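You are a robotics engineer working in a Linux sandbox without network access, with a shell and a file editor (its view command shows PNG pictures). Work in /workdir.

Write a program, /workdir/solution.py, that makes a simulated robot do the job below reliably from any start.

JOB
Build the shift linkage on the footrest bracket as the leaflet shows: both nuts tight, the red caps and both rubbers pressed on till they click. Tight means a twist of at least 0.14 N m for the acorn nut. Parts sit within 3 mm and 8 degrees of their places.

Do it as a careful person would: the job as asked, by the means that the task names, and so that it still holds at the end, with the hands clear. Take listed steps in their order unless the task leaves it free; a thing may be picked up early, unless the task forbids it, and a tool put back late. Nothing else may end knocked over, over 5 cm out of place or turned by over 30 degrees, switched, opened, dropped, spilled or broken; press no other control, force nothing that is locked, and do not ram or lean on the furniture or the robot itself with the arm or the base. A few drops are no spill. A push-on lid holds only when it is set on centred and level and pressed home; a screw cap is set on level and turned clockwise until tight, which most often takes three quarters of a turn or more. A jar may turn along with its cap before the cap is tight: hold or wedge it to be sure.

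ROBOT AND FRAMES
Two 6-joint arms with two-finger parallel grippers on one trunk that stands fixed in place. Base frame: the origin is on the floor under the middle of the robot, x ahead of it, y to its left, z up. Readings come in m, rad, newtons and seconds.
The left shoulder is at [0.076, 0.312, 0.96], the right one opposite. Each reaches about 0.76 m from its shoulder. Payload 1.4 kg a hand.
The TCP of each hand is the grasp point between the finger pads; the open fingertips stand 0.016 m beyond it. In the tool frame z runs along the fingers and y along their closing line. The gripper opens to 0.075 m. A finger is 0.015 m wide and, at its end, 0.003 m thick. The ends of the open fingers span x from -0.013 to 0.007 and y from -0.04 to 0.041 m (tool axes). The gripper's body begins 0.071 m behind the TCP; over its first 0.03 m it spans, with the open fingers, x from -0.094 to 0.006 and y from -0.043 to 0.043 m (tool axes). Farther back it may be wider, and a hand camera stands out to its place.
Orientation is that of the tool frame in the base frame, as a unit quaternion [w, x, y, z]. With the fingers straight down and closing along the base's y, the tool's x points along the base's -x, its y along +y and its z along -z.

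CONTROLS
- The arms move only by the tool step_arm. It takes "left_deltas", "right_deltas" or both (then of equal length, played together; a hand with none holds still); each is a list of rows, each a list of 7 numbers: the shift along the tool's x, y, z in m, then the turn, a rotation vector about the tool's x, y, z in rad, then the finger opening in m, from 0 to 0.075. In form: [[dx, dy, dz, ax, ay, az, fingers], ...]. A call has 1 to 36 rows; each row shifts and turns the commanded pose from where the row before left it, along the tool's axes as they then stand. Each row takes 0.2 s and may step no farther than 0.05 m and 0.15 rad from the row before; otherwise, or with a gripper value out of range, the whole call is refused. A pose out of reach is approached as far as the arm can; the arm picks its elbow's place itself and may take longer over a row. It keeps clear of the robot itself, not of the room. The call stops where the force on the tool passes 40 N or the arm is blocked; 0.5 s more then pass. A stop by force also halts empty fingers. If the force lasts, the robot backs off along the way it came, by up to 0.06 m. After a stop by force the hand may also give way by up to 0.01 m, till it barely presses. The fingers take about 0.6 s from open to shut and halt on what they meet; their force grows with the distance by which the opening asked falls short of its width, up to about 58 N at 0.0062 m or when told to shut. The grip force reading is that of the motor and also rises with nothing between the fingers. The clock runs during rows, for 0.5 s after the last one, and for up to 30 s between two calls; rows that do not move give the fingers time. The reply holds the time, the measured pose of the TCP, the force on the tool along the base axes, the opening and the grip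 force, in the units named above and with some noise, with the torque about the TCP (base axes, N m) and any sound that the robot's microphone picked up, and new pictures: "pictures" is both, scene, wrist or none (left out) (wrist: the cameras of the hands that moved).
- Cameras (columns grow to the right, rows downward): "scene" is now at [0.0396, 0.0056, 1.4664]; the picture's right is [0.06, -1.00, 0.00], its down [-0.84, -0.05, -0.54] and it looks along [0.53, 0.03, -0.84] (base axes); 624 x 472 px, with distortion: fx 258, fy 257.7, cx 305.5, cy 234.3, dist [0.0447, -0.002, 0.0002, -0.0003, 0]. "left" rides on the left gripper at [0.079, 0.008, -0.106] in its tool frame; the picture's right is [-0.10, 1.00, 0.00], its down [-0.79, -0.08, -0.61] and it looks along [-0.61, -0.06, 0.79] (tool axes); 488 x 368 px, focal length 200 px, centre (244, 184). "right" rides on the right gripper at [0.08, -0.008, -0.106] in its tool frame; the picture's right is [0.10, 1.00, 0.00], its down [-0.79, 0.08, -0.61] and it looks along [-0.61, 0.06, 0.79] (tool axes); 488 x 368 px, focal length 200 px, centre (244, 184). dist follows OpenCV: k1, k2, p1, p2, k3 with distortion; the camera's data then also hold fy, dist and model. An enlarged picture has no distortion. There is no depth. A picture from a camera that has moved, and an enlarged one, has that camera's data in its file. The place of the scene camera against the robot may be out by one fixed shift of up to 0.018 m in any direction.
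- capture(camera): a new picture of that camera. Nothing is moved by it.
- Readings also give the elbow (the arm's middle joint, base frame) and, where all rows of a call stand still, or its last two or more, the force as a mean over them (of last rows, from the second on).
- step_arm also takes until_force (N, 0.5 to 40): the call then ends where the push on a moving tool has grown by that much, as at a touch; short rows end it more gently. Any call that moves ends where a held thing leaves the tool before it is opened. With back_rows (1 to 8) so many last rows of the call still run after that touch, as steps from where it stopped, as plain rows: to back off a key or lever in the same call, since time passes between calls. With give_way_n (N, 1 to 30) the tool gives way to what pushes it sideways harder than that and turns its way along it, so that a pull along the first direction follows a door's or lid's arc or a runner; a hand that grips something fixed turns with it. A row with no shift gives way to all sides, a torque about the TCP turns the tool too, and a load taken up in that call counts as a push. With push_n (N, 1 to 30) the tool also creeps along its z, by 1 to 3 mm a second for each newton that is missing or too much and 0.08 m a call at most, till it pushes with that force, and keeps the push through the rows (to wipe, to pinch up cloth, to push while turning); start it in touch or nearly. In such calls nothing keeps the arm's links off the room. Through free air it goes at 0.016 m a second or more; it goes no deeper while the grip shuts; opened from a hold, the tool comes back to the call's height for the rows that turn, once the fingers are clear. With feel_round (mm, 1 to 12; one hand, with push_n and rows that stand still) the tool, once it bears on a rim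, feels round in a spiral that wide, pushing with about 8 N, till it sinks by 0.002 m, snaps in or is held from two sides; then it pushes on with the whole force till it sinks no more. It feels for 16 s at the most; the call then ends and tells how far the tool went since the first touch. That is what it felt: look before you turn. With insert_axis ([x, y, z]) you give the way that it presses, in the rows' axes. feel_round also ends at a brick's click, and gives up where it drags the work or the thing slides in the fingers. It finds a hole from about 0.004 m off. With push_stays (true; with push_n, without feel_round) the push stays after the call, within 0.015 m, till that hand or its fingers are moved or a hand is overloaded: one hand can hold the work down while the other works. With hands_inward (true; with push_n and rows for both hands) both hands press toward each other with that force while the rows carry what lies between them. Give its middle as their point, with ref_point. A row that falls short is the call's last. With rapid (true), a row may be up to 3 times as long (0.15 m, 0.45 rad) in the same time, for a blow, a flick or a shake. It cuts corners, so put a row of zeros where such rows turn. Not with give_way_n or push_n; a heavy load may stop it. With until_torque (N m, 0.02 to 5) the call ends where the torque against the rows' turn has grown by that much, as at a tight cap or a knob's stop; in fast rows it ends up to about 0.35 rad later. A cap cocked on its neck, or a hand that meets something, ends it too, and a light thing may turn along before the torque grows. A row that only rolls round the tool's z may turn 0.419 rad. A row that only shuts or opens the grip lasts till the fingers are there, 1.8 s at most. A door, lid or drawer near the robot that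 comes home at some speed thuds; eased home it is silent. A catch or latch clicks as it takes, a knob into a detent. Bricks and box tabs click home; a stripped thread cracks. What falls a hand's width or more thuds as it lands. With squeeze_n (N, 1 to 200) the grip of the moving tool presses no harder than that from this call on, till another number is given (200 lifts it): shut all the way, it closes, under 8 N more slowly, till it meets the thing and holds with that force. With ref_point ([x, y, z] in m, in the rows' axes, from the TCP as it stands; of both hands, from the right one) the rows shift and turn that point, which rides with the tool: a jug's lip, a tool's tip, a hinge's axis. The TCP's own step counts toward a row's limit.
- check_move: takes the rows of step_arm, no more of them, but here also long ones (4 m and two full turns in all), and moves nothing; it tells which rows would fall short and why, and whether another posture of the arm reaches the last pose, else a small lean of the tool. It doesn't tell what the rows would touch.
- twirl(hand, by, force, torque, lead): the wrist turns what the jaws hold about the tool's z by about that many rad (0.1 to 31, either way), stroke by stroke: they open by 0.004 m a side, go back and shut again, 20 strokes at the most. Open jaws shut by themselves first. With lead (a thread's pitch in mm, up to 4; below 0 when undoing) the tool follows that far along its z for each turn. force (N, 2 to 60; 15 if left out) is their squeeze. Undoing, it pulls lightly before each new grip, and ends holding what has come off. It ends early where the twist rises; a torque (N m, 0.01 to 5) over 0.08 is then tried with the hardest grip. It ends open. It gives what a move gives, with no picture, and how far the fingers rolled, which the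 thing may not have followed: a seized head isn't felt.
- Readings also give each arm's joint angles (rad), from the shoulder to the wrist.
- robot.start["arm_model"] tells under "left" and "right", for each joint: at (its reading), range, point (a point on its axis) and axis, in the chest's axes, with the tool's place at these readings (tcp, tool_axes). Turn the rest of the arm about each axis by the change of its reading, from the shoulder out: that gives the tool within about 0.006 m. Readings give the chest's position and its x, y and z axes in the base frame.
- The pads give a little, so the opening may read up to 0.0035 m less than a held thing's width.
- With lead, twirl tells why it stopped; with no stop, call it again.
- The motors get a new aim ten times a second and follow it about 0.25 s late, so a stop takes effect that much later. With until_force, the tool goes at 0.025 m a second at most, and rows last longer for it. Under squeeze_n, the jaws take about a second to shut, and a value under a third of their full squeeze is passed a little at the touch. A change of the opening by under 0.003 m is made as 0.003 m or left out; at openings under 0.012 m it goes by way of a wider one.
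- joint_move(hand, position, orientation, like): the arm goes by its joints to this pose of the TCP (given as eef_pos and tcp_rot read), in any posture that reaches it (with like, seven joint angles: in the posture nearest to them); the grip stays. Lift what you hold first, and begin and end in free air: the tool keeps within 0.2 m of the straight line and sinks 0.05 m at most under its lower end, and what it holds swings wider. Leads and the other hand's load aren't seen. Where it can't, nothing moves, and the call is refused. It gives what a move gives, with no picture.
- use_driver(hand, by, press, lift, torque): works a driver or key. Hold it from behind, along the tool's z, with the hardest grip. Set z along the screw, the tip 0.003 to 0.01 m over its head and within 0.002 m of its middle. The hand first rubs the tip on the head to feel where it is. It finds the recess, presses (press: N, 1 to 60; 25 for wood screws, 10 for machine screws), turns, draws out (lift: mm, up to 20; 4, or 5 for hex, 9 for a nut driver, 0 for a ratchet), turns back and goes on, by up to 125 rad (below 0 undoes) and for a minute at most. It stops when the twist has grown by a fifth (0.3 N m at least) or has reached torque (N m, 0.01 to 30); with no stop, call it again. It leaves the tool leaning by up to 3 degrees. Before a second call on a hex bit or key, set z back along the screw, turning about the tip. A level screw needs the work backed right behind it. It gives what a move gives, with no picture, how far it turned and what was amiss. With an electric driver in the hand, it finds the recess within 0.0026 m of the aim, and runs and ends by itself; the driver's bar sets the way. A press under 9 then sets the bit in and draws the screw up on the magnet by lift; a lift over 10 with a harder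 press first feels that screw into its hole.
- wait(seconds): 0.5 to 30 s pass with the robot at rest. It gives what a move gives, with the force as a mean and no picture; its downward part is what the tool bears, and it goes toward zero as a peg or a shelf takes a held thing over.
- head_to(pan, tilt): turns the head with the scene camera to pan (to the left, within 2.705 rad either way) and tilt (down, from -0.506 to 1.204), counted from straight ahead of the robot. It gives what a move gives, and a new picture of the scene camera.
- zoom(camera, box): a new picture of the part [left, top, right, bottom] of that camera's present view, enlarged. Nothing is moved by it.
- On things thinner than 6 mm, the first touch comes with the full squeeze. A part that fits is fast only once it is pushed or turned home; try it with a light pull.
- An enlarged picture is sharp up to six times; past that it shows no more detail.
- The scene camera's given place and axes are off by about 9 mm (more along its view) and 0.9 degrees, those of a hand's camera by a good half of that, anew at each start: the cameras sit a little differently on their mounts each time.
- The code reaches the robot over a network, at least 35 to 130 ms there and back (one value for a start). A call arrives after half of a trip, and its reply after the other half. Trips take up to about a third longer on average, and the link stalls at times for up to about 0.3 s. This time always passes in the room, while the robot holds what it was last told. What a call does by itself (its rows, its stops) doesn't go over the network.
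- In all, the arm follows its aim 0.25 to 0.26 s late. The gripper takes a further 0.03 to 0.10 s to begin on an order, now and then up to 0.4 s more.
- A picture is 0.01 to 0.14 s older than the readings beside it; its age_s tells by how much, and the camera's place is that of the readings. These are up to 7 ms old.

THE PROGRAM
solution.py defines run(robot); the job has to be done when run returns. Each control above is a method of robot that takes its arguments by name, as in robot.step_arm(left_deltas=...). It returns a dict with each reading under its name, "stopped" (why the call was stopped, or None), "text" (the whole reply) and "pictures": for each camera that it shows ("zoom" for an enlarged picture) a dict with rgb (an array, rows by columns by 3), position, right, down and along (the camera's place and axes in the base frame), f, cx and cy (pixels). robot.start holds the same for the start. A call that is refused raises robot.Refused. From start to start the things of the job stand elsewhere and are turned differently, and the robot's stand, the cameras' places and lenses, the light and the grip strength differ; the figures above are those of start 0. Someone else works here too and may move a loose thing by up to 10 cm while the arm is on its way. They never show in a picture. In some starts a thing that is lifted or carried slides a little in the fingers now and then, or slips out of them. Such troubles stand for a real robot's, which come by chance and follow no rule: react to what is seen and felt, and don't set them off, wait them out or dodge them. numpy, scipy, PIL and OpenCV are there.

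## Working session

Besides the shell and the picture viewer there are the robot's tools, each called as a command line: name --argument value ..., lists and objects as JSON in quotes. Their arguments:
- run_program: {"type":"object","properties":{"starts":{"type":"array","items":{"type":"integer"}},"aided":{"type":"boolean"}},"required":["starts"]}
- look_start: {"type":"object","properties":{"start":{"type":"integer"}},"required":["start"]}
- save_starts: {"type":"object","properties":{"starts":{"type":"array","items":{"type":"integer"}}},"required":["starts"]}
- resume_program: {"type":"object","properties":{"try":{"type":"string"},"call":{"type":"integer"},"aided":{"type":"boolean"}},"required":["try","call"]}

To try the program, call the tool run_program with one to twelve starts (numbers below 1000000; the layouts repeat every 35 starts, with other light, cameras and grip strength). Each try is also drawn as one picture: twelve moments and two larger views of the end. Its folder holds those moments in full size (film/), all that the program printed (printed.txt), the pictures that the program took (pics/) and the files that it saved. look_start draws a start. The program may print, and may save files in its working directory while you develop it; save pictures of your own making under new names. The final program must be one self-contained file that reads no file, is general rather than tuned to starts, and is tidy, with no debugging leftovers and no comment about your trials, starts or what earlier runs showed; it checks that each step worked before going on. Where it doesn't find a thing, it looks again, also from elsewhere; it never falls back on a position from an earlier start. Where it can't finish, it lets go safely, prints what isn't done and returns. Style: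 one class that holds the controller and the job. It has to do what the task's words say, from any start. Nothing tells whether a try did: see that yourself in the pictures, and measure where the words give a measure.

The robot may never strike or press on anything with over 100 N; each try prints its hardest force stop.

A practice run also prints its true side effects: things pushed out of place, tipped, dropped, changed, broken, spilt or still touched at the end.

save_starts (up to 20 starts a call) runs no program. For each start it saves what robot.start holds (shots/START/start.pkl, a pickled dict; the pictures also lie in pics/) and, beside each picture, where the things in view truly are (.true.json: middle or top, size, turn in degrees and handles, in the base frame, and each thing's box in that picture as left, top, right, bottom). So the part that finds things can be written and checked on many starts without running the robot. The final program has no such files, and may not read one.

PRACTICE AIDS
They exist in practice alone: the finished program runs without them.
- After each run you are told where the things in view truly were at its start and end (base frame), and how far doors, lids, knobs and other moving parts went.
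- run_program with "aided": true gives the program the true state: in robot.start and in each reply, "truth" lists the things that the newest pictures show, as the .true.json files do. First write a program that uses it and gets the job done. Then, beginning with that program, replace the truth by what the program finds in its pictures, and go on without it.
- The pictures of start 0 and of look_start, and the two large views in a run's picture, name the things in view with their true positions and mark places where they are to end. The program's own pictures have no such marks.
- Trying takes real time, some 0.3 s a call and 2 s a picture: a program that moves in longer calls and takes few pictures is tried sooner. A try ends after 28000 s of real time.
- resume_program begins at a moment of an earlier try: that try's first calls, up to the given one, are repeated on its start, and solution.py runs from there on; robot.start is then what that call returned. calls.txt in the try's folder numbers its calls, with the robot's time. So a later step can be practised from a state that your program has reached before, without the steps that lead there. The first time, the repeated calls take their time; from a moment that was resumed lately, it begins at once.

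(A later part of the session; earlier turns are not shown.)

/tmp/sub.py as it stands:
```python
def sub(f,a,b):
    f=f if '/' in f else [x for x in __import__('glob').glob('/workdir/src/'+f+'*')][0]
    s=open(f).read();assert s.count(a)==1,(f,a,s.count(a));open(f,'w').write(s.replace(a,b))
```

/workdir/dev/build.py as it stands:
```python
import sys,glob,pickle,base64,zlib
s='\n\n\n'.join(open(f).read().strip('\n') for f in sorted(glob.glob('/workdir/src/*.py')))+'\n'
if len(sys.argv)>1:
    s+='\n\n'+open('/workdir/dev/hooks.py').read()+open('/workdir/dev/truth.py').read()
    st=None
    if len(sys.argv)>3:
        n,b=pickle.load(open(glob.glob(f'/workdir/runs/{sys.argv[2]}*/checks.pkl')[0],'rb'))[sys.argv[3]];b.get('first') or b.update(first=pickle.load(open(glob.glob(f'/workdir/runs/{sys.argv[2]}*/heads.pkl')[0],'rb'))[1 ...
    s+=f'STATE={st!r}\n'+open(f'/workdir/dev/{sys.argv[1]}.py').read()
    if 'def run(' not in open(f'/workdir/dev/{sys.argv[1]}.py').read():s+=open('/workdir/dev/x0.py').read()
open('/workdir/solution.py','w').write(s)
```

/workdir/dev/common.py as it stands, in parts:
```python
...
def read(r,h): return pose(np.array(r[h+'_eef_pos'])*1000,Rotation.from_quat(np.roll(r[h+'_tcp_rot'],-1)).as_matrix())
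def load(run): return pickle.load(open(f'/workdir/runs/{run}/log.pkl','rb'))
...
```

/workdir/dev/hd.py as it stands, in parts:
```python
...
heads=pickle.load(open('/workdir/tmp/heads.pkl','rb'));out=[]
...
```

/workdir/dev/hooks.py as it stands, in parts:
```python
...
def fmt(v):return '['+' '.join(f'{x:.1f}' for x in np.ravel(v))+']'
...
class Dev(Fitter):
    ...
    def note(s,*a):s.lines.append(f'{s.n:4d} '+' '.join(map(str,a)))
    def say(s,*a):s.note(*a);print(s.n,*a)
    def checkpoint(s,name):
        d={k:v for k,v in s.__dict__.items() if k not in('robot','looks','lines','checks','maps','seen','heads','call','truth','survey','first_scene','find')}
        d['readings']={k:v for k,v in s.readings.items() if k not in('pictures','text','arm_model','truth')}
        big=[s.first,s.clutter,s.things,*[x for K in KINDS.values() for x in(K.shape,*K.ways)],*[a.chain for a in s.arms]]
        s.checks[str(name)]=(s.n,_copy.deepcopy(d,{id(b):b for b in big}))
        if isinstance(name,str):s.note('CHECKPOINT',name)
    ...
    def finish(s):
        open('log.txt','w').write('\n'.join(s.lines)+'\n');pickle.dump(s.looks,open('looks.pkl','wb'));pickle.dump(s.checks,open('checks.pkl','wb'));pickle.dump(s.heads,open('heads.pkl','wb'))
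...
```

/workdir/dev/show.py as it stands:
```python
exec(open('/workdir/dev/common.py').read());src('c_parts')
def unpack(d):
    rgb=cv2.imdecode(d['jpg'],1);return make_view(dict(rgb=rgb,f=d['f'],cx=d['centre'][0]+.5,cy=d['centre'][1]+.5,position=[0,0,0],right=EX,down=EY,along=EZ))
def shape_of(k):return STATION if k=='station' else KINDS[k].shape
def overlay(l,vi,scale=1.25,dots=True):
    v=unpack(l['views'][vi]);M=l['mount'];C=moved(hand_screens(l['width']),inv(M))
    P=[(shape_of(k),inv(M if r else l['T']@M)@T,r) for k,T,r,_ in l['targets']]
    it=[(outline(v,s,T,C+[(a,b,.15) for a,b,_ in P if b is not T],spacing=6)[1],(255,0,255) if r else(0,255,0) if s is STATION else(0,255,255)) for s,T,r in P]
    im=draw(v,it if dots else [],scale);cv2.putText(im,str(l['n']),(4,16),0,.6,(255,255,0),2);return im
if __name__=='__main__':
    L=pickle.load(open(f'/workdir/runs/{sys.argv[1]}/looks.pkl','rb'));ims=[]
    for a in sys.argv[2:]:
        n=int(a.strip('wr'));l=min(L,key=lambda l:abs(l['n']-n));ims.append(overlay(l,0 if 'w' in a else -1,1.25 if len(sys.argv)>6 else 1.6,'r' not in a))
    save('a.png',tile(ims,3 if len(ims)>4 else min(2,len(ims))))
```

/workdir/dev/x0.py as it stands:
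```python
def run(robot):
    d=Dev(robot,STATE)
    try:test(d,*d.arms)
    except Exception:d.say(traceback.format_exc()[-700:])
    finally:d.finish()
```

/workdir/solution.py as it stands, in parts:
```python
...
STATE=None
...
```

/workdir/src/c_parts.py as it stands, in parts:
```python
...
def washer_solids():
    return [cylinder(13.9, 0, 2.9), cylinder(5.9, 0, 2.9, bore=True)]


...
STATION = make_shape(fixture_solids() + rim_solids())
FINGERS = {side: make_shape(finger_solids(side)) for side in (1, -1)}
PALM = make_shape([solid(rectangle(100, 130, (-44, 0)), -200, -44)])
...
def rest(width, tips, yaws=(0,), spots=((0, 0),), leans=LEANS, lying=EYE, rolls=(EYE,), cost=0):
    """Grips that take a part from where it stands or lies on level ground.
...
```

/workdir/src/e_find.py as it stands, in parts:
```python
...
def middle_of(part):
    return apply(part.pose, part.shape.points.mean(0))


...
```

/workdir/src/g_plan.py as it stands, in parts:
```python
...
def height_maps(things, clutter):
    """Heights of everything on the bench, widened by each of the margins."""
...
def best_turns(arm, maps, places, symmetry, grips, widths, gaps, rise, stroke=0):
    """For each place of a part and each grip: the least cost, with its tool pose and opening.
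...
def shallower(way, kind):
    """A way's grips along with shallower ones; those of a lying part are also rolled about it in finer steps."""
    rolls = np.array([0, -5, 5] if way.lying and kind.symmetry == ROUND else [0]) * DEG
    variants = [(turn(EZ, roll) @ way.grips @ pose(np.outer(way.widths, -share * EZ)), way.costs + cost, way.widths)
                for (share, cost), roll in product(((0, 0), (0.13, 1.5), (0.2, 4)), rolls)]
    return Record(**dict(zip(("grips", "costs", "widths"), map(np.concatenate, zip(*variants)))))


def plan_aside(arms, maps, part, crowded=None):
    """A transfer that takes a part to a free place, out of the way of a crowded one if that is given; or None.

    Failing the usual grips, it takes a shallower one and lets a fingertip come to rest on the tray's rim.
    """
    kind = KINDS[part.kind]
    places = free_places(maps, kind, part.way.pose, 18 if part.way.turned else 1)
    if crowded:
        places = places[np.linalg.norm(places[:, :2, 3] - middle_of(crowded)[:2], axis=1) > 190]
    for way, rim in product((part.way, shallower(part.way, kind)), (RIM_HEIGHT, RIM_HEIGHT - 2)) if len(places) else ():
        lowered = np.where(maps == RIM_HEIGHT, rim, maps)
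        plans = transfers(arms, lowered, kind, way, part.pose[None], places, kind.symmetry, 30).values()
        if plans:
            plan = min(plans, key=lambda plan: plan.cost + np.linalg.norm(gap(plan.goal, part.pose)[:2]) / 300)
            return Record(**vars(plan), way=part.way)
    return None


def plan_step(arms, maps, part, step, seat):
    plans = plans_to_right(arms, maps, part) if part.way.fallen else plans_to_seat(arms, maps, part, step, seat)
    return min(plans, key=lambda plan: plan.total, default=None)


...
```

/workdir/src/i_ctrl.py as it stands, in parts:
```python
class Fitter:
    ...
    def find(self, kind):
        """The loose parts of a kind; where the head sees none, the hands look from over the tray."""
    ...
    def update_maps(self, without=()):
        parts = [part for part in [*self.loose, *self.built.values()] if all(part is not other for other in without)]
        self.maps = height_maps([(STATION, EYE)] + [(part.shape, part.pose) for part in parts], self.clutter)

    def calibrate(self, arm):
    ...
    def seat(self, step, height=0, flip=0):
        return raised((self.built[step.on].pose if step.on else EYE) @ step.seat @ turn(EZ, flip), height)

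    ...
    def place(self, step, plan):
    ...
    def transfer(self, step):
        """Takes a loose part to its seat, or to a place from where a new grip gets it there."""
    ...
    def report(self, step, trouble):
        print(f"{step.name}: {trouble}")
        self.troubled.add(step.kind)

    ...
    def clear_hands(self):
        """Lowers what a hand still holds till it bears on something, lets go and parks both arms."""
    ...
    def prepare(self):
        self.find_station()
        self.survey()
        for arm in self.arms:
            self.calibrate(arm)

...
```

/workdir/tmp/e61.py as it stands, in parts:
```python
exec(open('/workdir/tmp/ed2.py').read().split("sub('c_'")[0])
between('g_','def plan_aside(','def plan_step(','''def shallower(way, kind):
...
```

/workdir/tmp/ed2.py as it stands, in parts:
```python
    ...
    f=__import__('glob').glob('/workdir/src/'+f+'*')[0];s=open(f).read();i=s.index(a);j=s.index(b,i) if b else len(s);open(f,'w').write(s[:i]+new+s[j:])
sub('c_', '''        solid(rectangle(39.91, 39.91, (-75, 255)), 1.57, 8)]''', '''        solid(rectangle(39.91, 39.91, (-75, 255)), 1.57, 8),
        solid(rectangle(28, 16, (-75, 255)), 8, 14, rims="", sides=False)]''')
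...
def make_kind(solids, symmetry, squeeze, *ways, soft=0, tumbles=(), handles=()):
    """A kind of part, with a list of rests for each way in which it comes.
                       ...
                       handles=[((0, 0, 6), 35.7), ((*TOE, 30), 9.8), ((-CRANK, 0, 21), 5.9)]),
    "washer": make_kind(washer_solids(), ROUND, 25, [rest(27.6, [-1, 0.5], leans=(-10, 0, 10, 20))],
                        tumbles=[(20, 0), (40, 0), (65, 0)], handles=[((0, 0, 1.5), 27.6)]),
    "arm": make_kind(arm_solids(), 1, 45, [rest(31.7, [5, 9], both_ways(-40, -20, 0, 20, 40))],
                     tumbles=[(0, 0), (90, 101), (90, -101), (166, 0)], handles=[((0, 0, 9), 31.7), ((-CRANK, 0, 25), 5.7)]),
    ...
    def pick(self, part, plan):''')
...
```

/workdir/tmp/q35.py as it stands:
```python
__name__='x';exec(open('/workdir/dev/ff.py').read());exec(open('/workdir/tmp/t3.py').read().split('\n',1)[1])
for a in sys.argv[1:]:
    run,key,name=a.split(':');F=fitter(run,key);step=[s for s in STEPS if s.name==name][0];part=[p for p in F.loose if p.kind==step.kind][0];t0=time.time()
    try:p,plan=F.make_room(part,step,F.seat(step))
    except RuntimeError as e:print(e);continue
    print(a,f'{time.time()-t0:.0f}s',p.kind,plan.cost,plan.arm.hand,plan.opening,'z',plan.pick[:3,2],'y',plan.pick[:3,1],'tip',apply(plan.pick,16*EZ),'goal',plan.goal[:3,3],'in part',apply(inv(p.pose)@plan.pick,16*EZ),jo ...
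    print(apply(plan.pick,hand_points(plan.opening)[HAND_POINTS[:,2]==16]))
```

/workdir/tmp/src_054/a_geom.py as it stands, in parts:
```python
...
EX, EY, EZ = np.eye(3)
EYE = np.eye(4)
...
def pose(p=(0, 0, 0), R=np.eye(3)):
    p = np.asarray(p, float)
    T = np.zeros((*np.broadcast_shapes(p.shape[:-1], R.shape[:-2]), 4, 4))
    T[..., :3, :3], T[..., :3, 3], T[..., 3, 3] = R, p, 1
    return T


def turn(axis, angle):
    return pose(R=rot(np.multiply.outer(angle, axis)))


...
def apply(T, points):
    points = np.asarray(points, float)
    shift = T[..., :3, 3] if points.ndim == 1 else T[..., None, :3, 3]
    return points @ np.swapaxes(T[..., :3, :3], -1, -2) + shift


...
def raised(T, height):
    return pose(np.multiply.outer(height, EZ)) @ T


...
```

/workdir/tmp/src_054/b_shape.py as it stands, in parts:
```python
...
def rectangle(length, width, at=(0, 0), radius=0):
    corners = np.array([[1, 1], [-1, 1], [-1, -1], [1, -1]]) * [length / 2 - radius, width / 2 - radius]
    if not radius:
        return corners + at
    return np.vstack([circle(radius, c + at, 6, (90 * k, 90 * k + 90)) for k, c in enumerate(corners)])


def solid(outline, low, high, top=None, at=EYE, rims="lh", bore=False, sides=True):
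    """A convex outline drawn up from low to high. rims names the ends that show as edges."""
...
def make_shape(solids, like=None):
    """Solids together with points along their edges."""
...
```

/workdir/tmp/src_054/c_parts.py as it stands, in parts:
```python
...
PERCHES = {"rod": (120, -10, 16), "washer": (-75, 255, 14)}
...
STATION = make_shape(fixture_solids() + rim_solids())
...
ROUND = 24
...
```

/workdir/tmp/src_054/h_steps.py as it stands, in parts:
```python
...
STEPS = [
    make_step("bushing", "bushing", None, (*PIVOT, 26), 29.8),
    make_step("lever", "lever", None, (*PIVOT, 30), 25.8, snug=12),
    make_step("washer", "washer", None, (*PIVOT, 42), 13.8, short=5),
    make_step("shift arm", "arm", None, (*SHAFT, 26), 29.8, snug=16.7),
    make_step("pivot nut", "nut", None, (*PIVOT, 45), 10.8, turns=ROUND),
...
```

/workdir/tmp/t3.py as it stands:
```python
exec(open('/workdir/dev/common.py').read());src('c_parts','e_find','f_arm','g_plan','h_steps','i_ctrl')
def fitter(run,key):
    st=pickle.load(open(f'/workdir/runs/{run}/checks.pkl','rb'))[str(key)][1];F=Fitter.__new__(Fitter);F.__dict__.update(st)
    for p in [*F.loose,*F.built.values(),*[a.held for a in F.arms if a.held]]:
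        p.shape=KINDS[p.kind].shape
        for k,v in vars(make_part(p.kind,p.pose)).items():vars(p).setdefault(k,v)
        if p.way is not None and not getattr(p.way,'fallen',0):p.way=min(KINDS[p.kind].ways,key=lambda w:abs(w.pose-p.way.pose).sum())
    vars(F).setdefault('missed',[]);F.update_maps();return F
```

```bash
cd /workdir; export OMP_NUM_THREADS=1; cat > tmp/q36.py <<'E'
import pickle
for h in pickle.load(open('/workdir/runs/054_start28/heads.pkl','rb')):
    print(h['n'],[(t['centre'],t['yaw']) for t in h['things'] if t['name']=='washer rest'],[(t['name'][:9],[round(1000*c-s) for c,s in zip(t['centre'],h['S'])]) for t in h['things'] if t['centre'][1]*1000-h['S'][1]>150 and 'rest' not in t['name']])
E
python3 tmp/q36.py; grep -n "PICK" runs/054_start28/log.txt | cut -c1-200
cat > dev/tight.py <<'E'
_print=print
def run(robot):
    global print
    d=Dev(robot,STATE);t0=time.time()
    def print(*a):d.note('SAID',*a);_print(d.n,*a)
    try:
        d.prepare();d.checkpoint('ready')
        for name in('shaft nut','peg rubber'):
            step=[s for s in STEPS if s.name==name][0];seat=d.seat(step)
            for k in range(4):
                try:
                    d.clear_hands();P=d.find(step.kind);stuck=[]
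                    for p in P:
                        d.update_maps(without=[p])
                        if not plan_step(d.arms,d.maps,p,step,seat):stuck.append(p)
                    d.say(name,[fmt(middle_of(p)) for p in P],'stuck',len(stuck))
                    if not stuck:break
                    d.find=lambda kind:stuck
                    try:d.transfer(step)
                    finally:del d.find
                except RuntimeError as e:d.report(step,e)
        d.clear_hands()
    except Exception:print(traceback.format_exc()[-600:])
    finally:d.finish();_print(f'{time.time()-t0:.0f}s real {time.process_time():.0f}s cpu')
E
python3 dev/build.py tight
```

```text
12 [([0.29, 0.385, 0.751], -90.0)] [('pivot bus', [-75, 190, 8]), ('shift lev', [32, 290, 24]), ('thrust wa', [-75, 255, 15]), ('acorn nut', [54, 167, 9]), ('rod retai', [154, 178, 7])]
20 [([0.29, 0.385, 0.751], -90.0)] [('pivot bus', [-75, 190, 8]), ('shift lev', [32, 290, 24]), ('thrust wa', [-75, 255, 15]), ('acorn nut', [54, 167, 9]), ('rod retai', [154, 178, 7])]
53 [([0.29, 0.385, 0.751], -90.0)] [('pivot bus', [-75, 190, 8]), ('shift lev', [32, 290, 24]), ('thrust wa', [-75, 255, 15]), ('acorn nut', [54, 167, 9]), ('rod retai', [154, 178, 7])]
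112 [([0.29, 0.385, 0.751], -90.0)] [('shift lev', [32, 290, 24]), ('thrust wa', [-75, 255, 15]), ('acorn nut', [54, 167, 9]), ('rod retai', [154, 178, 7])]
155 [([0.29, 0.385, 0.751], -90.0)] [('shift lev', [55, 242, 24]), ('thrust wa', [-75, 255, 15]), ('acorn nut', [54, 167, 9]), ('rod retai', [154, 178, 7])]
226 [([0.29, 0.385, 0.751], -90.0)] [('thrust wa', [-75, 255, 15]), ('acorn nut', [54, 167, 9]), ('rod retai', [154, 178, 7])]
295 [([0.29, 0.388, 0.751], -109.0)] [('acorn nut', [54, 167, 9]), ('rod retai', [154, 178, 7])]
388 [([0.29, 0.388, 0.751], -109.0)] [('acorn nut', [54, 167, 9]), ('rod retai', [154, 178, 7])]
404 [([0.29, 0.388, 0.751], -109.0)] [('acorn nut', [107, 235, 9]), ('rod retai', [154, 178, 7])]
611 [([0.29, 0.388, 0.751], -109.0)] [('rod retai', [154, 178, 7])]
809 [([0.29, 0.389, 0.751], -109.0)] [('rod retai', [154, 178, 7])]
901 [([0.29, 0.389, 0.751], -109.0)] [('rod retai', [154, 178, 7])]
909 [([0.29, 0.389, 0.751], -109.0)] [('rod retai', [154, 178, 7])]
994 [([0.29, 0.389, 0.751], -109.0)] []
1098 [([0.29, 0.389, 0.751], -109.0)] []
1141 [([0.29, 0.389, 0.751], -109.0)] []
1274 [([0.29, 0.388, 0.751], -109.0)] []
1337 [([0.29, 0.388, 0.751], -109.0)] []
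33:  53 PICK bushing left cost 0.2 direct from [-75.2 190.6 -0.1] z [-0.0 -0.0 -10.0] x [-5.0 -8.7 0.0] place z [-0.0 -0.0 -10.0] x [0.0 10.0 -0.0] open 32.6
77: 112 PICK lever left cost 0.0 relay from [49.7 286.2 0.5] z [0.0 -0.0 -10.0] x [-9.5 3.2 -0.0] place z [-0.0 0.0 -10.0] x [1.7 -9.8 -0.0] open 50.7
106: 155 PICK lever left cost 0.13 direct from [49.2 259.9 0.3] z [-0.3 1.7 -9.8] x [-1.8 9.7 1.7] place z [-1.3 1.1 -9.8] x [-7.5 6.3 1.7] open 50.7
159: 226 PICK washer left cost 0.62 direct from [-75.3 255.6 13.8] z [0.9 3.3 -9.4] x [-2.4 -9.1 -3.4] place z [3.0 1.7 -9.4] x [-8.1 -4.7 -3.4] open 42.6
211: 295 PICK arm right cost 0.0 direct from [-59.1 -222.0 -0.1] z [-0.0 0.0 -10.0] x [-7.0 7.1 0.0] place z [0.0 -0.0 -10.0] x [-7.7 6.4 -0.0] open 46.7
281: 388 PICK nut left cost 0.43 direct from [54.2 167.4 0.2] z [-1.7 -0.5 -9.8] x [-9.4 -2.9 1.7] place z [-1.7 0.0 -9.8] x [-9.8 0.0 1.7] open 34
292: 404 PICK nut left cost 0.5 direct from [107.2 236.4 0.0] z [0.0 -0.0 -10.0] x [-3.7 -9.3 0.0] place z [0.0 -0.0 -10.0] x [-5.0 8.7 -0.0] open 34
471: 611 PICK nut right cost 0.17 direct from [-7.3 -351.3 -4.0] z [-0.0 -0.0 -10.0] x [-2.9 -9.6 0.0] place z [0.0 0.0 -10.0] x [-10.0 0.0 -0.0] open 34
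642: 809 PICK rod left cost 0.08 direct from [120.0 -10.4 16.2] z [1.7 1.7 -9.7] x [-0.3 9.8 1.7] place z [1.7 1.7 -9.7] x [-0.2 9.9 1.7] open 21.2
713: 909 PICK cap left cost 0.03 direct from [155.1 178.8 -0.4] z [1.7 0.0 -9.8] x [-9.8 0.0 -1.7] place z [1.2 1.2 -9.8] x [-7.1 -6.8 -1.7] open 29.9
779: 994 PICK cap right cost 0.04 direct from [122.5 -342.8 -4.0] z [0.0 -1.7 -9.8] x [0.0 9.8 -1.7] place z [1.2 1.2 -9.8] x [-7.0 -6.9 -1.7] open 29.9
857:1098 PICK peg rubber right cost 0.03 relay from [80.4 -260.8 17.1] z [1.8 0.2 -9.8] x [-9.8 -0.9 -1.8] place z [0.9 1.5 -9.8] x [-4.9 -8.5 -1.7] open 48
885:1141 PICK peg rubber left cost 0.13 direct from [-41.4 -239.7 16.7] z [-1.7 -3.0 -9.4] x [4.7 8.2 -3.4] place z [2.4 -9.1 -3.4] x [0.9 -3.3 9.4] open 48
981:1274 PICK toe rubber right cost 0.53 relay from [159.1 -197.2 10.6] z [2.2 2.1 -9.5] x [2.0 -9.6 -1.7] place z [-0.3 1.7 -9.8] x [1.7 -9.7 -1.7] open 36
1026:1337 PICK toe rubber right cost 0.51 direct from [56.2 -293.7 10.5] z [0.9 -4.9 -8.7] x [1.5 -8.5 5.0] place z [0.0 8.7 -5.0] x [-0.0 -5.0 -8.7] open 36
```

run_program --starts '[21,22]' --aided true

```text
start 21: the program ran to its end; ended at 189 s after 125 calls; force stops 0; side effects: none; picture: runs/055_start21/film.png
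truly, at the start (base frame, m): pivot bushing middle [0.391, 0.283, 0.752], turned -116.0 degrees; shift lever middle [0.512, 0.321, 0.768], turned -105.0 degrees; thrust washer middle [0.39, 0.335, 0.759], turned -90.0 degrees; shift arm middle [0.47, -0.088, 0.76], turned 87.0 degrees; shift rod middle [0.585, 0.07, 0.764], turned -90.0 degrees; acorn nut middle [0.45, 0.27, 0.753], turned -90.0 degrees; acorn nut middle [0.402, -0.301, 0.749], turned 53.0 degrees; rod retaining cap middle [0.519, -0.181, 0.751], turned 93.0 degrees; small toe rubber middle [0.353, -0.106, 0.754], turned 0.0 degrees; large foot peg rubber middle [0.658, -0.167, 0.756], turned -3.0 degrees; footrest bracket middle [0.465, 0.08, 0.797], turned -90.0 degrees; blue job tray middle [0.49, 0.08, 0.746], turned -90.0 degrees; washer rest middle [0.39, 0.335, 0.751], turned -90.0 degrees; rod rest middle [0.585, 0.07, 0.752], turned -90.0 degrees; adjuster nut middle [0.436, -0.38, 0.752], turned -90.0 degrees; inner release ramp middle [0.497, -0.406, 0.752], turned 65.0 degrees
truly, at the end (base frame, m): pivot bushing middle [0.391, 0.283, 0.752], turned -116.0 degrees; shift lever middle [0.512, 0.321, 0.768], turned -105.0 degrees; thrust washer middle [0.39, 0.335, 0.759], turned -90.0 degrees; shift arm middle [0.47, -0.088, 0.76], turned 87.0 degrees; shift rod middle [0.585, 0.07, 0.764], turned -90.0 degrees; acorn nut middle [0.45, 0.27, 0.753], turned -90.0 degrees; acorn nut middle [0.402, -0.301, 0.749], turned 53.0 degrees; rod retaining cap middle [0.548, 0.249, 0.751], turned 99.0 degrees; rod retaining cap middle [0.519, -0.181, 0.751], turned 93.0 degrees; small toe rubber middle [0.353, -0.106, 0.754], turned 0.0 degrees; large foot peg rubber middle [0.442, -0.186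, 0.76], turned -11.0 degrees; lock spring middle [0.437, -0.46, 0.756], turned -90.0 degrees; washer rest middle [0.39, 0.335, 0.751], turned -90.0 degrees; adjuster nut middle [0.436, -0.38, 0.752], turned -90.0 degrees; release parts board middle [0.473, -0.45, 0.75], turned -90.0 degrees; outer release ramp middle [0.493, -0.505, 0.752], turned -90.0 degrees
53 53 shaft nut ['[-15.0 190.5 12.2]', '[-63.4 -382.8 8.2]'] stuck 0
61 61 peg rubber ['[193.4 -246.0 13.2]'] stuck 1
125 125 peg rubber ['[-23.0 -266.1 16.7]'] stuck 0
299s real 74s cpu

start 22: the program ran to its end; ended at 173 s after 119 calls; force stops 0; side effects: none; picture: runs/055_start22/film.png
truly, at the start (base frame, m): pivot bushing middle [0.44, 0.22, 0.752], turned -90.0 degrees; shift lever middle [0.562, 0.271, 0.768], turned -105.0 degrees; thrust washer middle [0.44, 0.285, 0.759], turned -90.0 degrees; shift arm middle [0.468, -0.147, 0.76], turned 69.0 degrees; shift rod middle [0.635, 0.02, 0.764], turned -90.0 degrees; acorn nut middle [0.5, 0.22, 0.753], turned -90.0 degrees; acorn nut middle [0.585, -0.285, 0.753], turned -18.0 degrees; rod retaining cap middle [0.668, 0.211, 0.751], turned -52.0 degrees; small toe rubber middle [0.563, -0.157, 0.754], turned 66.0 degrees; large foot peg rubber middle [0.6, -0.235, 0.787], turned -90.0 degrees; washer rest middle [0.44, 0.285, 0.751], turned -90.0 degrees; footrest bracket middle [0.515, 0.03, 0.797], turned -90.0 degrees; blue job tray middle [0.54, 0.03, 0.746], turned -90.0 degrees; adjuster nut middle [0.486, -0.43, 0.752], turned -90.0 degrees; tappet middle [0.635, 0.526, 0.768], turned -90.0 degrees; tappet middle [0.635, 0.572, 0.768], turned -90.0 degrees
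truly, at the end (base frame, m): pivot bushing middle [0.44, 0.22, 0.752], turned -90.0 degrees; shift lever middle [0.562, 0.271, 0.768], turned -105.0 degrees; thrust washer middle [0.44, 0.285, 0.759], turned -90.0 degrees; shift arm middle [0.468, -0.147, 0.76], turned 69.0 degrees; shift rod middle [0.635, 0.02, 0.764], turned -90.0 degrees; acorn nut middle [0.5, 0.22, 0.753], turned -90.0 degrees; acorn nut middle [0.582, -0.277, 0.753], turned -26.0 degrees; rod retaining cap middle [0.668, 0.211, 0.751], turned -52.0 degrees; rod retaining cap middle [0.51, -0.313, 0.747], turned 26.0 degrees; small toe rubber middle [0.563, -0.157, 0.754], turned 66.0 degrees; large foot peg rubber middle [0.599, -0.233, 0.787], turned -94.0 degrees; lock spring middle [0.487, -0.51, 0.756], turned -90.0 degrees; adjuster nut middle [0.486, -0.43, 0.752], turned -90.0 degrees; washer rest middle [0.44, 0.285, 0.751], turned -90.0 degrees; release parts board middle [0.523, -0.5, 0.75], turned -90.0 degrees; outer release ramp middle [0.543, -0.555, 0.752], turned -90.0 degrees
55 55 shaft nut ['[-14.7 190.7 12.2]', '[70.5 -316.3 12.2]'] stuck 1
102 shaft nut: the fingers did not shut on the nut
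111 111 shaft nut ['[-14.7 190.7 12.2]', '[67.8 -307.7 12.2]'] stuck 0
119 119 peg rubber ['[86.5 -264.4 43.1]'] stuck 0
265s real 83s cpu
```

```bash
cd /workdir; export OMP_NUM_THREADS=1; rm -rf runs/055*/pics; cat > tmp/q36.py <<'E'
import pickle,glob,re
for f in sorted(glob.glob('/workdir/runs/05[1-4]*/heads.pkl')):
    H=pickle.load(open(f,'rb'));r=[(t['centre'],t['yaw']) for h in H for t in h['things'] if t['name']=='washer rest']
    l=[l for l in open(f.replace('heads.pkl','log.txt')) if 'PICK washer' in l]
    if r and l:print(f[14:25],r[0][0][:2],r[-1][1]-r[0][1],l[0][18:120].strip())
E
python3 tmp/q36.py; sed -n '/PICK nut/,/SAID/p' runs/055_start22/log.txt | cut -c1-200 | head -70
```

```text
051_start1/ [0.34, 0.335] 0.0 eft cost 0.0 direct from [-75.1 255.4 13.7] z [-0.0 -0.0 -10.0] x [-10.0 0.0 0.0] place z [0.0 0.0 -10
051_start10 [0.39, 0.335] 0.0 eft cost 0.0 direct from [-74.8 255.9 13.6] z [-0.0 -0.0 -10.0] x [-10.0 0.0 0.0] place z [0.0 3.4 -9.
051_start2/ [0.39, 0.385] 0.0 eft cost 0.0 direct from [-74.9 255.3 13.8] z [-0.0 -0.0 -10.0] x [-10.0 0.0 0.0] place z [0.0 3.4 -9.
051_start3/ [0.39, 0.335] 0.0 eft cost 0.0 direct from [-74.7 255.9 13.6] z [-0.0 -0.0 -10.0] x [-10.0 0.0 0.0] place z [0.0 3.4 -9.
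051_start5/ [0.34, 0.385] 0.0 eft cost 0.0 direct from [-75.2 255.3 13.6] z [-0.0 -0.0 -10.0] x [-10.0 0.0 0.0] place z [0.0 3.4 -9.
051_start7/ [0.34, 0.335] 0.0 eft cost 0.0 direct from [-75.2 255.8 13.8] z [-0.0 -0.0 -10.0] x [-10.0 0.0 0.0] place z [0.0 0.0 -10
052_start35 [0.44, 0.335] 0.0 eft cost 0.26 direct from [-74.8 255.2 13.9] z [3.4 -0.0 -9.4] x [-9.4 -0.0 -3.4] place z [3.4 0.0 -9.
052_start36 [0.34, 0.335] 0.0 eft cost 0.0 direct from [-75.3 255.5 13.9] z [-0.0 -0.0 -10.0] x [-10.0 0.0 0.0] place z [-0.0 -0.0 -
052_start37 [0.39, 0.385] 0.0 eft cost 0.0 direct from [-74.9 255.2 13.9] z [-0.0 -0.0 -10.0] x [-10.0 0.0 0.0] place z [-0.0 -0.0 -
052_start38 [0.39, 0.335] 0.0 eft cost 0.0 direct from [-75.1 255.7 13.9] z [0.0 -0.0 -10.0] x [-10.0 0.0 -0.0] place z [-0.0 -0.0 -
052_start40 [0.34, 0.385] 0.0 eft cost 0.0 direct from [-75.2 255.2 13.8] z [-0.0 -0.0 -10.0] x [-10.0 0.0 0.0] place z [-0.0 -0.0 -
052_start42 [0.34, 0.335] 0.0 eft cost 0.0 direct from [-75.5 255.5 13.9] z [-0.0 -0.0 -10.0] x [-10.0 0.0 0.0] place z [-0.0 -0.0 -
052_start44 [0.44, 0.285] 0.0 eft cost 0.14 direct from [-74.9 255.9 13.9] z [3.4 -0.0 -9.4] x [-9.4 0.0 -3.4] place z [-0.0 -3.4 -9
052_start45 [0.39, 0.335] 0.0 eft cost 0.0 direct from [-75.3 255.6 13.8] z [-0.0 -0.0 -10.0] x [-10.0 0.0 0.0] place z [-0.0 -0.0 -
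052_start46 [0.39, 0.435] 0.0 eft cost 0.1 direct from [-74.8 255.3 13.9] z [-0.0 -0.0 -10.0] x [-10.0 0.0 0.0] place z [0.0 -0.0 -1
053_start39 [0.44, 0.335] 0.0 eft cost 0.02 direct from [-75.1 255.6 13.8] z [-0.0 -0.0 -10.0] x [-10.0 -0.0 0.0] place z [-0.0 -0.0
053_start41 [0.44, 0.285] -1.0 eft cost 0.13 direct from [-75.0 255.7 13.9] z [-1.5 0.9 -9.8] x [-8.5 4.9 1.7] place z [1.2 1.2 -9.8]
053_start47 [0.39, 0.385] 0.0 eft cost 0.0 direct from [-74.8 255.7 13.9] z [-0.0 -0.0 -10.0] x [-10.0 0.0 0.0] place z [-0.0 -0.0 -
053_start48 [0.34, 0.335] 0.0 eft cost 0.67 direct from [-75.2 255.7 13.9] z [1.7 -0.0 -9.8] x [-9.8 -0.0 -1.7] place z [1.7 -0.4 -9
053_start49 [0.39, 0.335] 0.0 eft cost 0.0 direct from [-75.1 255.7 13.9] z [-0.0 0.0 -10.0] x [-10.0 0.0 0.0] place z [-0.0 -0.0 -1
053_start50 [0.39, 0.235] 0.0 eft cost 0.04 direct from [-75.3 255.7 13.9] z [-0.0 -0.0 -10.0] x [-10.0 0.0 0.0] place z [-0.0 -0.0
053_start51 [0.39, 0.435] 0.0 eft cost 0.0 direct from [-74.9 255.7 13.9] z [0.0 -0.0 -10.0] x [-10.0 -0.0 -0.0] place z [-0.0 -0.0
053_start52 [0.44, 0.285] 0.0 eft cost 0.06 direct from [-75.4 255.1 13.9] z [-1.7 -0.0 -9.8] x [-9.8 0.0 1.7] place z [1.2 1.2 -9.8
053_start54 [0.39, 0.235] 0.0 eft cost 0.11 direct from [-75.0 255.7 14.0] z [-1.7 0.0 -9.8] x [-9.8 0.0 1.7] place z [1.2 1.2 -9.8]
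053_start81 [0.39, 0.435] 0.0 eft cost 0.1 direct from [-75.0 255.2 13.8] z [-0.0 -0.0 -10.0] x [-10.0 -0.0 0.0] place z [0.0 -0.0 -
054_start20 [0.44, 0.285] 0.0 eft cost 0.07 direct from [-74.9 255.3 13.9] z [-1.7 -0.0 -9.8] x [-9.8 0.0 1.7] place z [1.2 1.2 -9.8
054_start21 [0.39, 0.335] 0.0 eft cost 0.0 direct from [-75.4 255.5 13.9] z [-0.0 -0.0 -10.0] x [-10.0 0.0 0.0] place z [-0.0 -0.0 -
054_start22 [0.44, 0.285] 0.0 eft cost 0.03 direct from [-75.0 255.7 13.9] z [-1.7 -0.0 -9.8] x [-9.8 0.0 1.7] place z [1.2 1.2 -9.8
054_start23 [0.44, 0.285] 0.0 eft cost 0.07 direct from [-75.3 255.7 13.9] z [-1.7 -0.0 -9.8] x [-9.8 0.0 1.7] place z [1.2 1.2 -9.8
054_start24 [0.39, 0.235] 0.0 eft cost 0.01 direct from [-75.1 255.3 14.0] z [0.0 0.0 -10.0] x [-10.0 -0.0 -0.0] place z [-0.0 -0.0
054_start25 [0.44, 0.285] 0.0 eft cost 0.17 direct from [-74.8 255.8 13.7] z [3.4 -0.0 -9.4] x [-9.4 -0.0 -3.4] place z [-0.0 -3.4 -
054_start26 [0.29, 0.435] 0.0 eft cost 0.0 direct from [-75.3 255.5 13.9] z [0.0 -0.0 -10.0] x [-10.0 0.0 -0.0] place z [-0.0 -0.0 -
054_start27 [0.29, 0.385] 0.0 eft cost 0.03 direct from [-75.4 255.2 13.8] z [-1.7 -0.0 -9.8] x [-9.8 0.0 1.7] place z [0.9 1.5 -9.8
054_start28 [0.29, 0.385] -19.0 eft cost 0.62 direct from [-75.3 255.6 13.8] z [0.9 3.3 -9.4] x [-2.4 -9.1 -3.4] place z [3.0 1.7 -9.4
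054_start29 [0.39, 0.235] 0.0 eft cost 0.05 direct from [-75.1 255.7 13.9] z [-0.0 -0.0 -10.0] x [-10.0 0.0 0.0] place z [-0.0 -0.0
  55 PICK nut right cost 1.59 relay from [70.5 -316.3 -0.0] z [6.9 1.4 -7.1] x [-6.9 -1.4 -7.1] place z [7.1 0.0 -7.1] x [-7.1 0.0 -7.1] open 34
  56 step r 22 cmd [307.4 361.7 -21.9] at [63.8 -320.2 71.6] F [0.8 -0.3 0.5] T [ 0.03  0.04 -0.02] w 34.4/0   
  58     look sc 0.68/575 d [4.5 5.0 -2.5 0.4 0.2 0.1] aim 0.0 nut 0.63 at [72.8 -310.9 -0.4] 11.3
  59 step r 2 cmd [-2.1 2.2 -17.8] at [66.2 -312.3 51.7] F [-0.4 -0.3 0.5] T [0.   0.02 0.02] w 34.4/0   
  61     look sc 0.66/575 d [0.5 0.4 -0.2 0.0 0.0 -0.0] aim 0.0 nut 0.68 at [72.4 -311.0 -0.1] 13.7
  62 step r 1 cmd [-0.9 -0.6 0.2] at [65.8 -311.4 50.9] F [0.4 -0.3 0.0] T [-0.01 -0.01 -0.03] w 34.4/0   
  64     look sc 0.65/612 d [-1.0 -0.5 0.1 0.0 0.1 0.1] aim -0.8 nut 0.64 at [72.4 -313.0 -0.2] 12.2
  65 step r 1 cmd [0.1 -1.7 0.5] at [65.1 -312.3 51.2] F [1.0 -0.3 0.5] T [-0.01  0.05  0.04] w 34.4/0   
  67     look sc 0.65/611 d [0.1 -0.2 0.1 0.0 0.0 0.1] aim -1.2 nut 0.63 at [71.8 -313.0 0.1] 13.3
  68 step r 2 cmd [-0.7 -1.1 -19.5] at [63.9 -314.5 32.6] F [0.6 0.9 -1.1] T [ 0.   -0.03 -0.02] w 34.4/0   
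  70     look sc 0.51/503 d [0.5 3.3 -0.5 -0.1 -0.0 0.0] aim -0.6 nut 0.66 at [73.0 -311.3 0.3] 11.9
  71 step r 1 cmd [0.8 -1.1 0.1] at [64.8 -312.1 31.1] F [-0.6 -0.5 -1.1] T [-0.01  0.   -0.01] w 34.4/0   
  73     look sc 0.48/470 d [0.0 -0.2 0.4 0.0 0.1 -0.0] aim -1.8 nut 0.61 at [73.7 -311.2 -0.2] 12.8
  74 step r 1 cmd [0.8 -0.1 -9.9] at [64.4 -312.7 20.9] F [0.0 0.0 0.2] T [0.01 0.02 0.02] w 34.4/0   
  75 step r 1 cmd [1.3 -0.1 0.6] at [65.3 -312.6 20.8] F [-0.5 -0.1 0.4] T [0.02 0.02 0.02] w 34.4/0   
  77     look sc 0.65/438 d [-0.2 0.3 -0.8 0.0 -0.0 0.1] aim -3.3 nut 0.74 at [78.3 -309.3 -2.3] 15.3
  78 step r 1 cmd [6.2 0.8 0.0] at [73.4 -313.4 21.6] F [0.3 0.2 0.3] T [-0.04  0.01 -0.05] w 34.4/0   
  79 step r 1 cmd [-1.5 1.5 -1.3] at [73.3 -312.9 21.3] F [-0.7 -0.5 0.2] T [0.06 0.02 0.02] w 34.4/0   
  80 step r 1 cmd [-1.4 1.1 -1.1] at [73.0 -312.8 21.2] F [-0.4 -0.1 0.3] T [ 0.01 -0.02  0.03] w 34.4/0   
  81 step r 1 cmd [-1.3 1.0 -1.0] at [72.6 -312.6 20.6] F [0.3 -0.8 1.1] T [0.03 0.01 0.03] w 34.4/1   
  82 step r 1 cmd [-1.0 0.9 -0.7] at [72.1 -312.0 19.7] F [0.9 -0.8 -0.1] T [ 0.03  0.   -0.01] w 34.4/1   
  84     look sc 0.52/468 d [0.6 -1.2 -0.0 -0.0 0.1 -0.1] aim 0.3 nut 0.67 at [78.5 -309.3 -2.0] 16.3
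  85 step r 1 cmd [-0.9 1.1 0.2] at [70.6 -315.2 17.7] F [-0.8 -0.6 0.6] T [-0.01  0.   -0.04] w 34.4/0   
  86 step r 1 cmd [0.5 3.9 1.5] at [69.9 -312.9 17.5] F [-0.2 -1.8 0.3] T [0.03 0.02 0.02] w 34.6/1   
  87 step r 1 cmd [1.0 1.0 1.6] at [70.3 -312.9 18.4] F [1.4 -0.8 -0.1] T [-0.05  0.02 -0.03] w 34.6/1   
  88 step r 1 cmd [0.7 1.0 1.0] at [70.4 -312.6 18.7] F [-0.1 -1.3 0.6] T [-0.02  0.   -0.02] w 34.6/0   
  89 step r 1 cmd [0.6 0.8 0.8] at [71.1 -312.3 19.0] F [-1.2 -1.6 0.2] T [ 0.01  0.01 -0.02] w 34.6/1   
  91     look sc 0.55/480 d [0.2 -1.9 0.3 -0.1 0.1 -0.1] aim -5.4 nut 0.65 at [79.4 -309.4 -2.0] 16.7
  92 step r 1 cmd [0.6 1.7 0.4] at [72.6 -313.7 21.0] F [1.3 -1.9 -0.4] T [-0.03  0.01 -0.03] w 34.6/1   
  93 step r 1 cmd [-0.3 1.4 -0.7] at [72.9 -313.5 21.0] F [0.2 -2.5 -0.2] T [-0.05  0.02 -0.01] w 34.6/1   
  94 step r 1 cmd [-0.4 1.2 -0.7] at [74.3 -313.1 21.9] F [1.1 -2.1 0.3] T [-0.02  0.01 -0.03] w 34.6/1   
  95 step r 1 cmd [-1.3 1.0 -1.3] at [74.2 -313.0 21.5] F [0.0 -2.8 0.1] T [-0.01  0.01 -0.04] w 34.6/1   
  96 step r 1 cmd [-1.3 1.0 -1.0] at [73.1 -313.2 20.4] F [0.1 -2.5 1.0] T [-0.02  0.02 -0.02] w 34.6/1   
  97 step r 1 cmd [-0.5 1.1 -0.3] at [72.1 -313.4 20.2] F [-0.1 -1.9 0.8] T [-0.06  0.   -0.05] w 34.6/1   
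  99     look sc 0.51/498 d [-0.5 -0.7 0.1 -0.1 0.0 -0.0] aim -1.3 nut 0.64 at [78.5 -309.5 -1.8] 16.7
 100 step r 3 cmd [0.0 0.0 0.0] at [76.3 -303.1 25.8] F [0.6 -0.2 0.5] T [-0.01 -0.02 -0.01] w 0.0/26 {'squeeze_n': 30}  
 101 step r 2 cmd [0.0 0.0 0.0] at [70.6 -300.4 22.1] F [-0.3 -0.2 -0.6] T [-0.01 -0.06 -0.01] w 34.0/0   
 102 step r 10 cmd [1.6 -1.5 45.3] at [64.4 -299.7 58.2] F [-0.2 -0.1 -0.4] T [ 0.01 -0.05  0.  ] w 34.0/0   
 102 SAID shaft nut: the fingers did not shut on the nut
```

```bash
cd /workdir; export OMP_NUM_THREADS=1; cat > tmp/e62.py <<'E'
exec(open('/workdir/tmp/ed2.py').read().split("sub('c_'")[0])
sub('g_','''    for way, rim in product((part.way, shallower(part.way, kind)), (RIM_HEIGHT, RIM_HEIGHT - 2)) if len(places) else ():
        lowered = np.where(maps == RIM_HEIGHT, rim, maps)
''','''    shallow = shallower(part.way, kind)
    for way, touch in ((part.way, 0), (shallow, 0), (shallow, 2)) if len(places) else ():
        lowered = np.where(maps == RIM_HEIGHT, RIM_HEIGHT - touch, maps)
''')
sub('c_','''    "washer": make_kind(washer_solids(), ROUND, 25, [rest(27.6, [-1, 0.5], leans=(-10, 0, 10, 20))],
''','''    "washer": make_kind(washer_solids(), ROUND, 25,
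                        [rest(27.6, [tip], leans=(-10, 0, 10, 20), cost=cost) for tip, cost in ((-1, 0), (0.5, 2.5))],
''')
E
python3 tmp/e62.py; python3 tmp/q35.py "054_start21:peg rubber:peg rubber" "054_start22:shaft nut:shaft nut"
cat > tmp/q37.py <<'E'
__name__='x';exec(open('/workdir/dev/ff.py').read());exec(open('/workdir/tmp/t3.py').read().split('\n',1)[1])
for run in('054_start28','053_start48','054_start27'):
    F=fitter(run,'washer');step=STEPS[2];part=[p for p in F.loose if p.kind=='washer'][0];F.update_maps(without=[part]);plan=plan_step(F.arms,F.maps,part,step,F.seat(step))
    print(run,plan.total,plan.way is None,plan.pick[:3,2],plan.pick[:3,0],apply(plan.pick,16*EZ),plan.place[:3,2],plan.place[:3,0],part.pose[:3,3],part.way.pose[:3,3])
    w=part.way;arm=F.arms[0];print(best_turns(arm,F.maps,part.pose[None],ROUND,w.grips,w.widths,(15,8),45).cost,best_turns(arm,F.maps,raised(F.seat(step),5)[None],ROUND,w.grips,w.widths,(8,),step.rise).cost)
E
python3 tmp/q37.py
```

```text
054_start21:peg rubber:peg rubber 1s peg rubber 6.472323283348839 right 48 z [ 0.31  0.6  -0.74] y [-0.94  0.05 -0.34] tip [ 189.86 -259.07   18.71] goal [  93.5 -200.    16.3] in part [-4.38 -1.59 55.77] [ 0.09  1.25  0.78  0.72  0.96 -1.42]
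[[ 211.61 -256.57   29.65]
 [ 213.83 -256.69   30.45]
 [ 166.56 -253.97   13.23]
 [ 164.35 -253.84   12.43]
 [ 212.49 -260.87   26.56]
 [ 214.71 -261.     27.36]
 [ 167.44 -258.27   10.14]
 [ 165.22 -258.15    9.34]
 [ 213.37 -265.18   23.47]
 [ 215.58 -265.3    24.28]
 [ 168.31 -262.58    7.06]
 [ 166.1  -262.45    6.25]]
054_start22:shaft nut:shaft nut 9s nut 2.9503615687333644 right 34 z [ 0.69  0.14 -0.71] y [-0.2   0.98 -0.  ] tip [  72.51 -315.86   12.34] goal [  50. -270.    0.] in part [ 2.11  0.   12.4 ] [-0.01  0.78  1.84 -0.26  1.42 -0.15]
[[  79.23 -331.84   15.69]
 [  79.71 -334.15   15.69]
 [  72.36 -298.52   15.69]
 [  71.89 -296.21   15.69]
 [  75.51 -332.61   11.9 ]
 [  75.99 -334.92   11.9 ]
 [  68.65 -299.29   11.89]
 [  68.17 -296.97   11.89]
 [  71.79 -333.37    8.1 ]
 [  72.27 -335.68    8.1 ]
 [  64.93 -300.05    8.09]
 [  64.45 -297.74    8.09]]
054_start28 2.620614758428184 True [ 0.09  0.33 -0.94] [-0.24 -0.91 -0.34] [-74.59 258.27  16.1 ] [ 0.3   0.17 -0.94] [-0.81 -0.47 -0.34] [-75.3  255.64  13.81] [0. 0. 0.]
[[0.   0.   0.26 1.32 0.   0.   0.   0.  ]] [[ inf  inf  inf  inf 0.24 0.31 0.14 0.  ]]
053_start48 2.620614758428184 True [ 0.24  0.24 -0.94] [-0.66 -0.66 -0.34] [-73.31 257.59  16.18] [ 0.3   0.17 -0.94] [-0.81 -0.47 -0.34] [-75.23 255.66  13.89] [0. 0. 0.]
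[[0.   0.   0.   0.14 0.   0.   0.   0.  ]] [[ inf  inf  inf  inf 0.51 0.31 0.14 0.  ]]
054_start27 0.030384493975583737 True [-0.17 -0.   -0.98] [-0.98  0.    0.17] [-76.12 255.2   13.81] [ 0.09  0.15 -0.98] [0.49 0.85 0.17] [-75.42 255.2   13.88] [0. 0. 0.]
[[0.   0.18 1.59 3.54 0.   0.   0.   0.  ]] [[0. 0. 0. 0. 0. 0. 0. 0.]]
```

```bash
cd /workdir; export OMP_NUM_THREADS=1; cat > tmp/e63.py <<'E'
exec(open('/workdir/tmp/ed2.py').read().split("sub('c_'")[0])
sub('c_','''    "washer": make_kind(washer_solids(), ROUND, 25,
                        [rest(27.6, [tip], leans=(-10, 0, 10, 20), cost=cost) for tip, cost in ((-1, 0), (0.5, 2.5))],
''','''    "washer": make_kind(washer_solids(), ROUND, 25, [rest(27.6, [-1, 0.5], leans=(-10, 0, 10, 20))],
''')
sub('c_','''FINGERS = {side''','''KEEP_OUT = make_shape([solid(rectangle(28, 16, PERCHES["washer"][:2]), 14, 17)])  # lest the fingers turn that rest
FINGERS = {side''')
sub('i_','''        self.maps = height_maps([(STATION, EYE)] + [(part.shape, part.pose) for part in parts], self.clutter)
''','''        things = [(STATION, EYE), (KEEP_OUT, EYE)] + [(part.shape, part.pose) for part in parts]
        self.maps = height_maps(things, self.clutter)
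''')
sub('g_','''    variants = [(turn(EZ, roll) @ way.grips @ pose(np.outer(way.widths, -share * EZ)), way.costs + cost, way.widths)
''','''    costs = way.costs + 6 * (1 + (way.pose @ way.grips)[:, 2, 2])
    variants = [(turn(EZ, roll) @ way.grips @ pose(np.outer(way.widths, -share * EZ)), costs + cost, way.widths)
''')
E
python3 tmp/e63.py; python3 tmp/q35.py "054_start21:peg rubber:peg rubber" "054_start22:shaft nut:shaft nut" | grep 054
cat > tmp/q37.py <<'E'
__name__='x';exec(open('/workdir/dev/ff.py').read());exec(open('/workdir/tmp/t3.py').read().split('\n',1)[1])
for f in sorted(glob.glob('/workdir/runs/05[34]*/checks.pkl')):
    run=f.split('/')[-2]
    try:F=fitter(run,'washer')
    except KeyError:continue
    step=STEPS[2];part=[p for p in F.loose if p.kind=='washer'][0];F.update_maps(without=[part]);plan=plan_step(F.arms,F.maps,part,step,F.seat(step))
    print(run,round(plan.total,2),plan.way is None,plan.pick[:3,2],plan.pick[:3,0],apply(plan.pick,16*EZ)[2].round(1))
E
python3 tmp/q37.py; cat dev/truth.py
```

```text
054_start21:peg rubber:peg rubber 1s peg rubber 6.39903827960306 right 48 z [ 0.35  0.15 -0.93] y [ 0.94 -0.05  0.34] tip [ 190.38 -259.27   17.27] goal [  42.45 -227.16   16.3 ] in part [-2.94 -1.07 55.94] [0.09 1.29 0.69 0.85 1.45 1.69]
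054_start22:shaft nut:shaft nut 8s nut 3.7046943895085405 right 34 z [ 0. -0. -1.] y [ 0.95 -0.31  0.  ] tip [  70.29 -316.76    8.41] goal [ -20. -270.    0.] in part [-0.25 -0.43  8.47] [-0.05  1.18  0.84  1.11  1.58  1.83]
053_start39 0.02 True [-0. -0. -1.] [-1. -0.  0.] 12.9
053_start41 0.17 True [-0.17 -0.05 -0.98] [-0.95 -0.25  0.17] 13.9
053_start47 0.0 True [-0. -0. -1.] [-1.  0.  0.] 12.9
053_start48 0.67 True [ 0.17 -0.   -0.98] [-0.98 -0.   -0.17] 15.5
053_start49 0.0 True [-0. -0. -1.] [-1.  0.  0.] 12.9
053_start50 0.04 True [-0. -0. -1.] [-1.  0.  0.] 12.9
053_start51 0.0 True [ 0. -0. -1.] [-1. -0. -0.] 12.9
053_start52 0.06 True [-0.17 -0.   -0.98] [-0.98  0.    0.17] 13.9
053_start54 0.11 True [-0.17  0.   -0.98] [-0.98  0.    0.17] 13.9
053_start81 0.24 True [-0. -0. -1.] [-1. -0.  0.] 12.9
054_start20 0.08 True [-0.17 -0.   -0.98] [-0.98  0.    0.17] 13.8
054_start21 0.0 True [-0. -0. -1.] [-1.  0.  0.] 12.9
054_start22 0.03 True [-0.17 -0.   -0.98] [-0.98  0.    0.17] 13.9
054_start23 0.08 True [-0.17 -0.   -0.98] [-0.98  0.    0.17] 13.9
054_start24 0.01 True [ 0.  0. -1.] [-1. -0. -0.] 13.0
054_start25 0.16 True [ 0.34 -0.   -0.94] [-0.94 -0.   -0.34] 14.5
054_start26 0.0 True [ 0. -0. -1.] [-1.  0. -0.] 12.9
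054_start27 0.03 True [-0.17 -0.   -0.98] [-0.98  0.    0.17] 13.8
054_start28 0.77 True [-0.17 -0.   -0.98] [-0.98  0.    0.17] 15.2
054_start29 0.04 True [-0. -0. -1.] [-1.  0.  0.] 12.9
import json
NAMES={'shift lever':'lever','large foot peg rubber':'peg rubber','shift arm':'arm','small toe rubber':'toe rubber','pivot bushing':'bushing','rod retaining cap':'cap','acorn nut':'nut','thrust washer':'washer','shift rod':'rod'}
def truth_parts(things,S):
    out=[]
    for t in things:
        if t['name'] not in NAMES:continue
        kind=NAMES[t['name']];K=KINDS[kind];mid=(K.shape.points.max(0)+K.shape.points.min(0))/2
        if 'rubber' in kind and t['tilt']>45: way=K.ways[0];R=turn(EZ,(t['yaw']-90)*DEG)@way.pose
        else: way=K.ways[-1] if 'rubber' in kind else K.ways[0];R=turn(EZ,(t['yaw']+90)*DEG)@way.pose
        R[:3,3]=np.array(t['centre'])*1000-S-R[:3,:3]@mid
        if kind=='rod':R[2,3]=16
        elif kind=='washer':R[2,3]=14
        else:R[2,3]=way.pose[2,3]+ground_level(*(np.array(t['centre'])*1000-S)[:2])
        out.append(make_part(kind,R,way))
    return out
def from_truth(s,plan,views):
    out=[]
    for p in truth_parts(list(s.things.values()),s.S):
        if abs(p.pose[0,3])>75 or abs(p.pose[1,3])>140:out.append(p)
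    return out
def grab(d,step):
    for k in range(3):
        d.survey();seat=d.seat(step)
        part=min([p for p in d.loose if p.kind==step.kind],key=lambda p:np.linalg.norm(p.pose[:2,3]-seat[:2,3]))
        d.update_maps(without=[part]);plan=plan_step(d.arms,d.maps,part,step,seat)
        try:d.pick(part,plan)
        except RuntimeError as e:d.say(e);continue
        if plan.way is None:return plan,plan.arm,seat
        d.set_down(plan)
def tr(d,*names):return [(t['name'][-6:],fmt(np.array(t['centre'])*1000-d.S),t['tilt'],t['yaw']+90) for t in d.truth if any(n in t['name'] for n in names) and abs(t['centre'][0]*1000-d.S[0])<85 and abs(t['centre'][1]*1000-d.S[1])<130]
```

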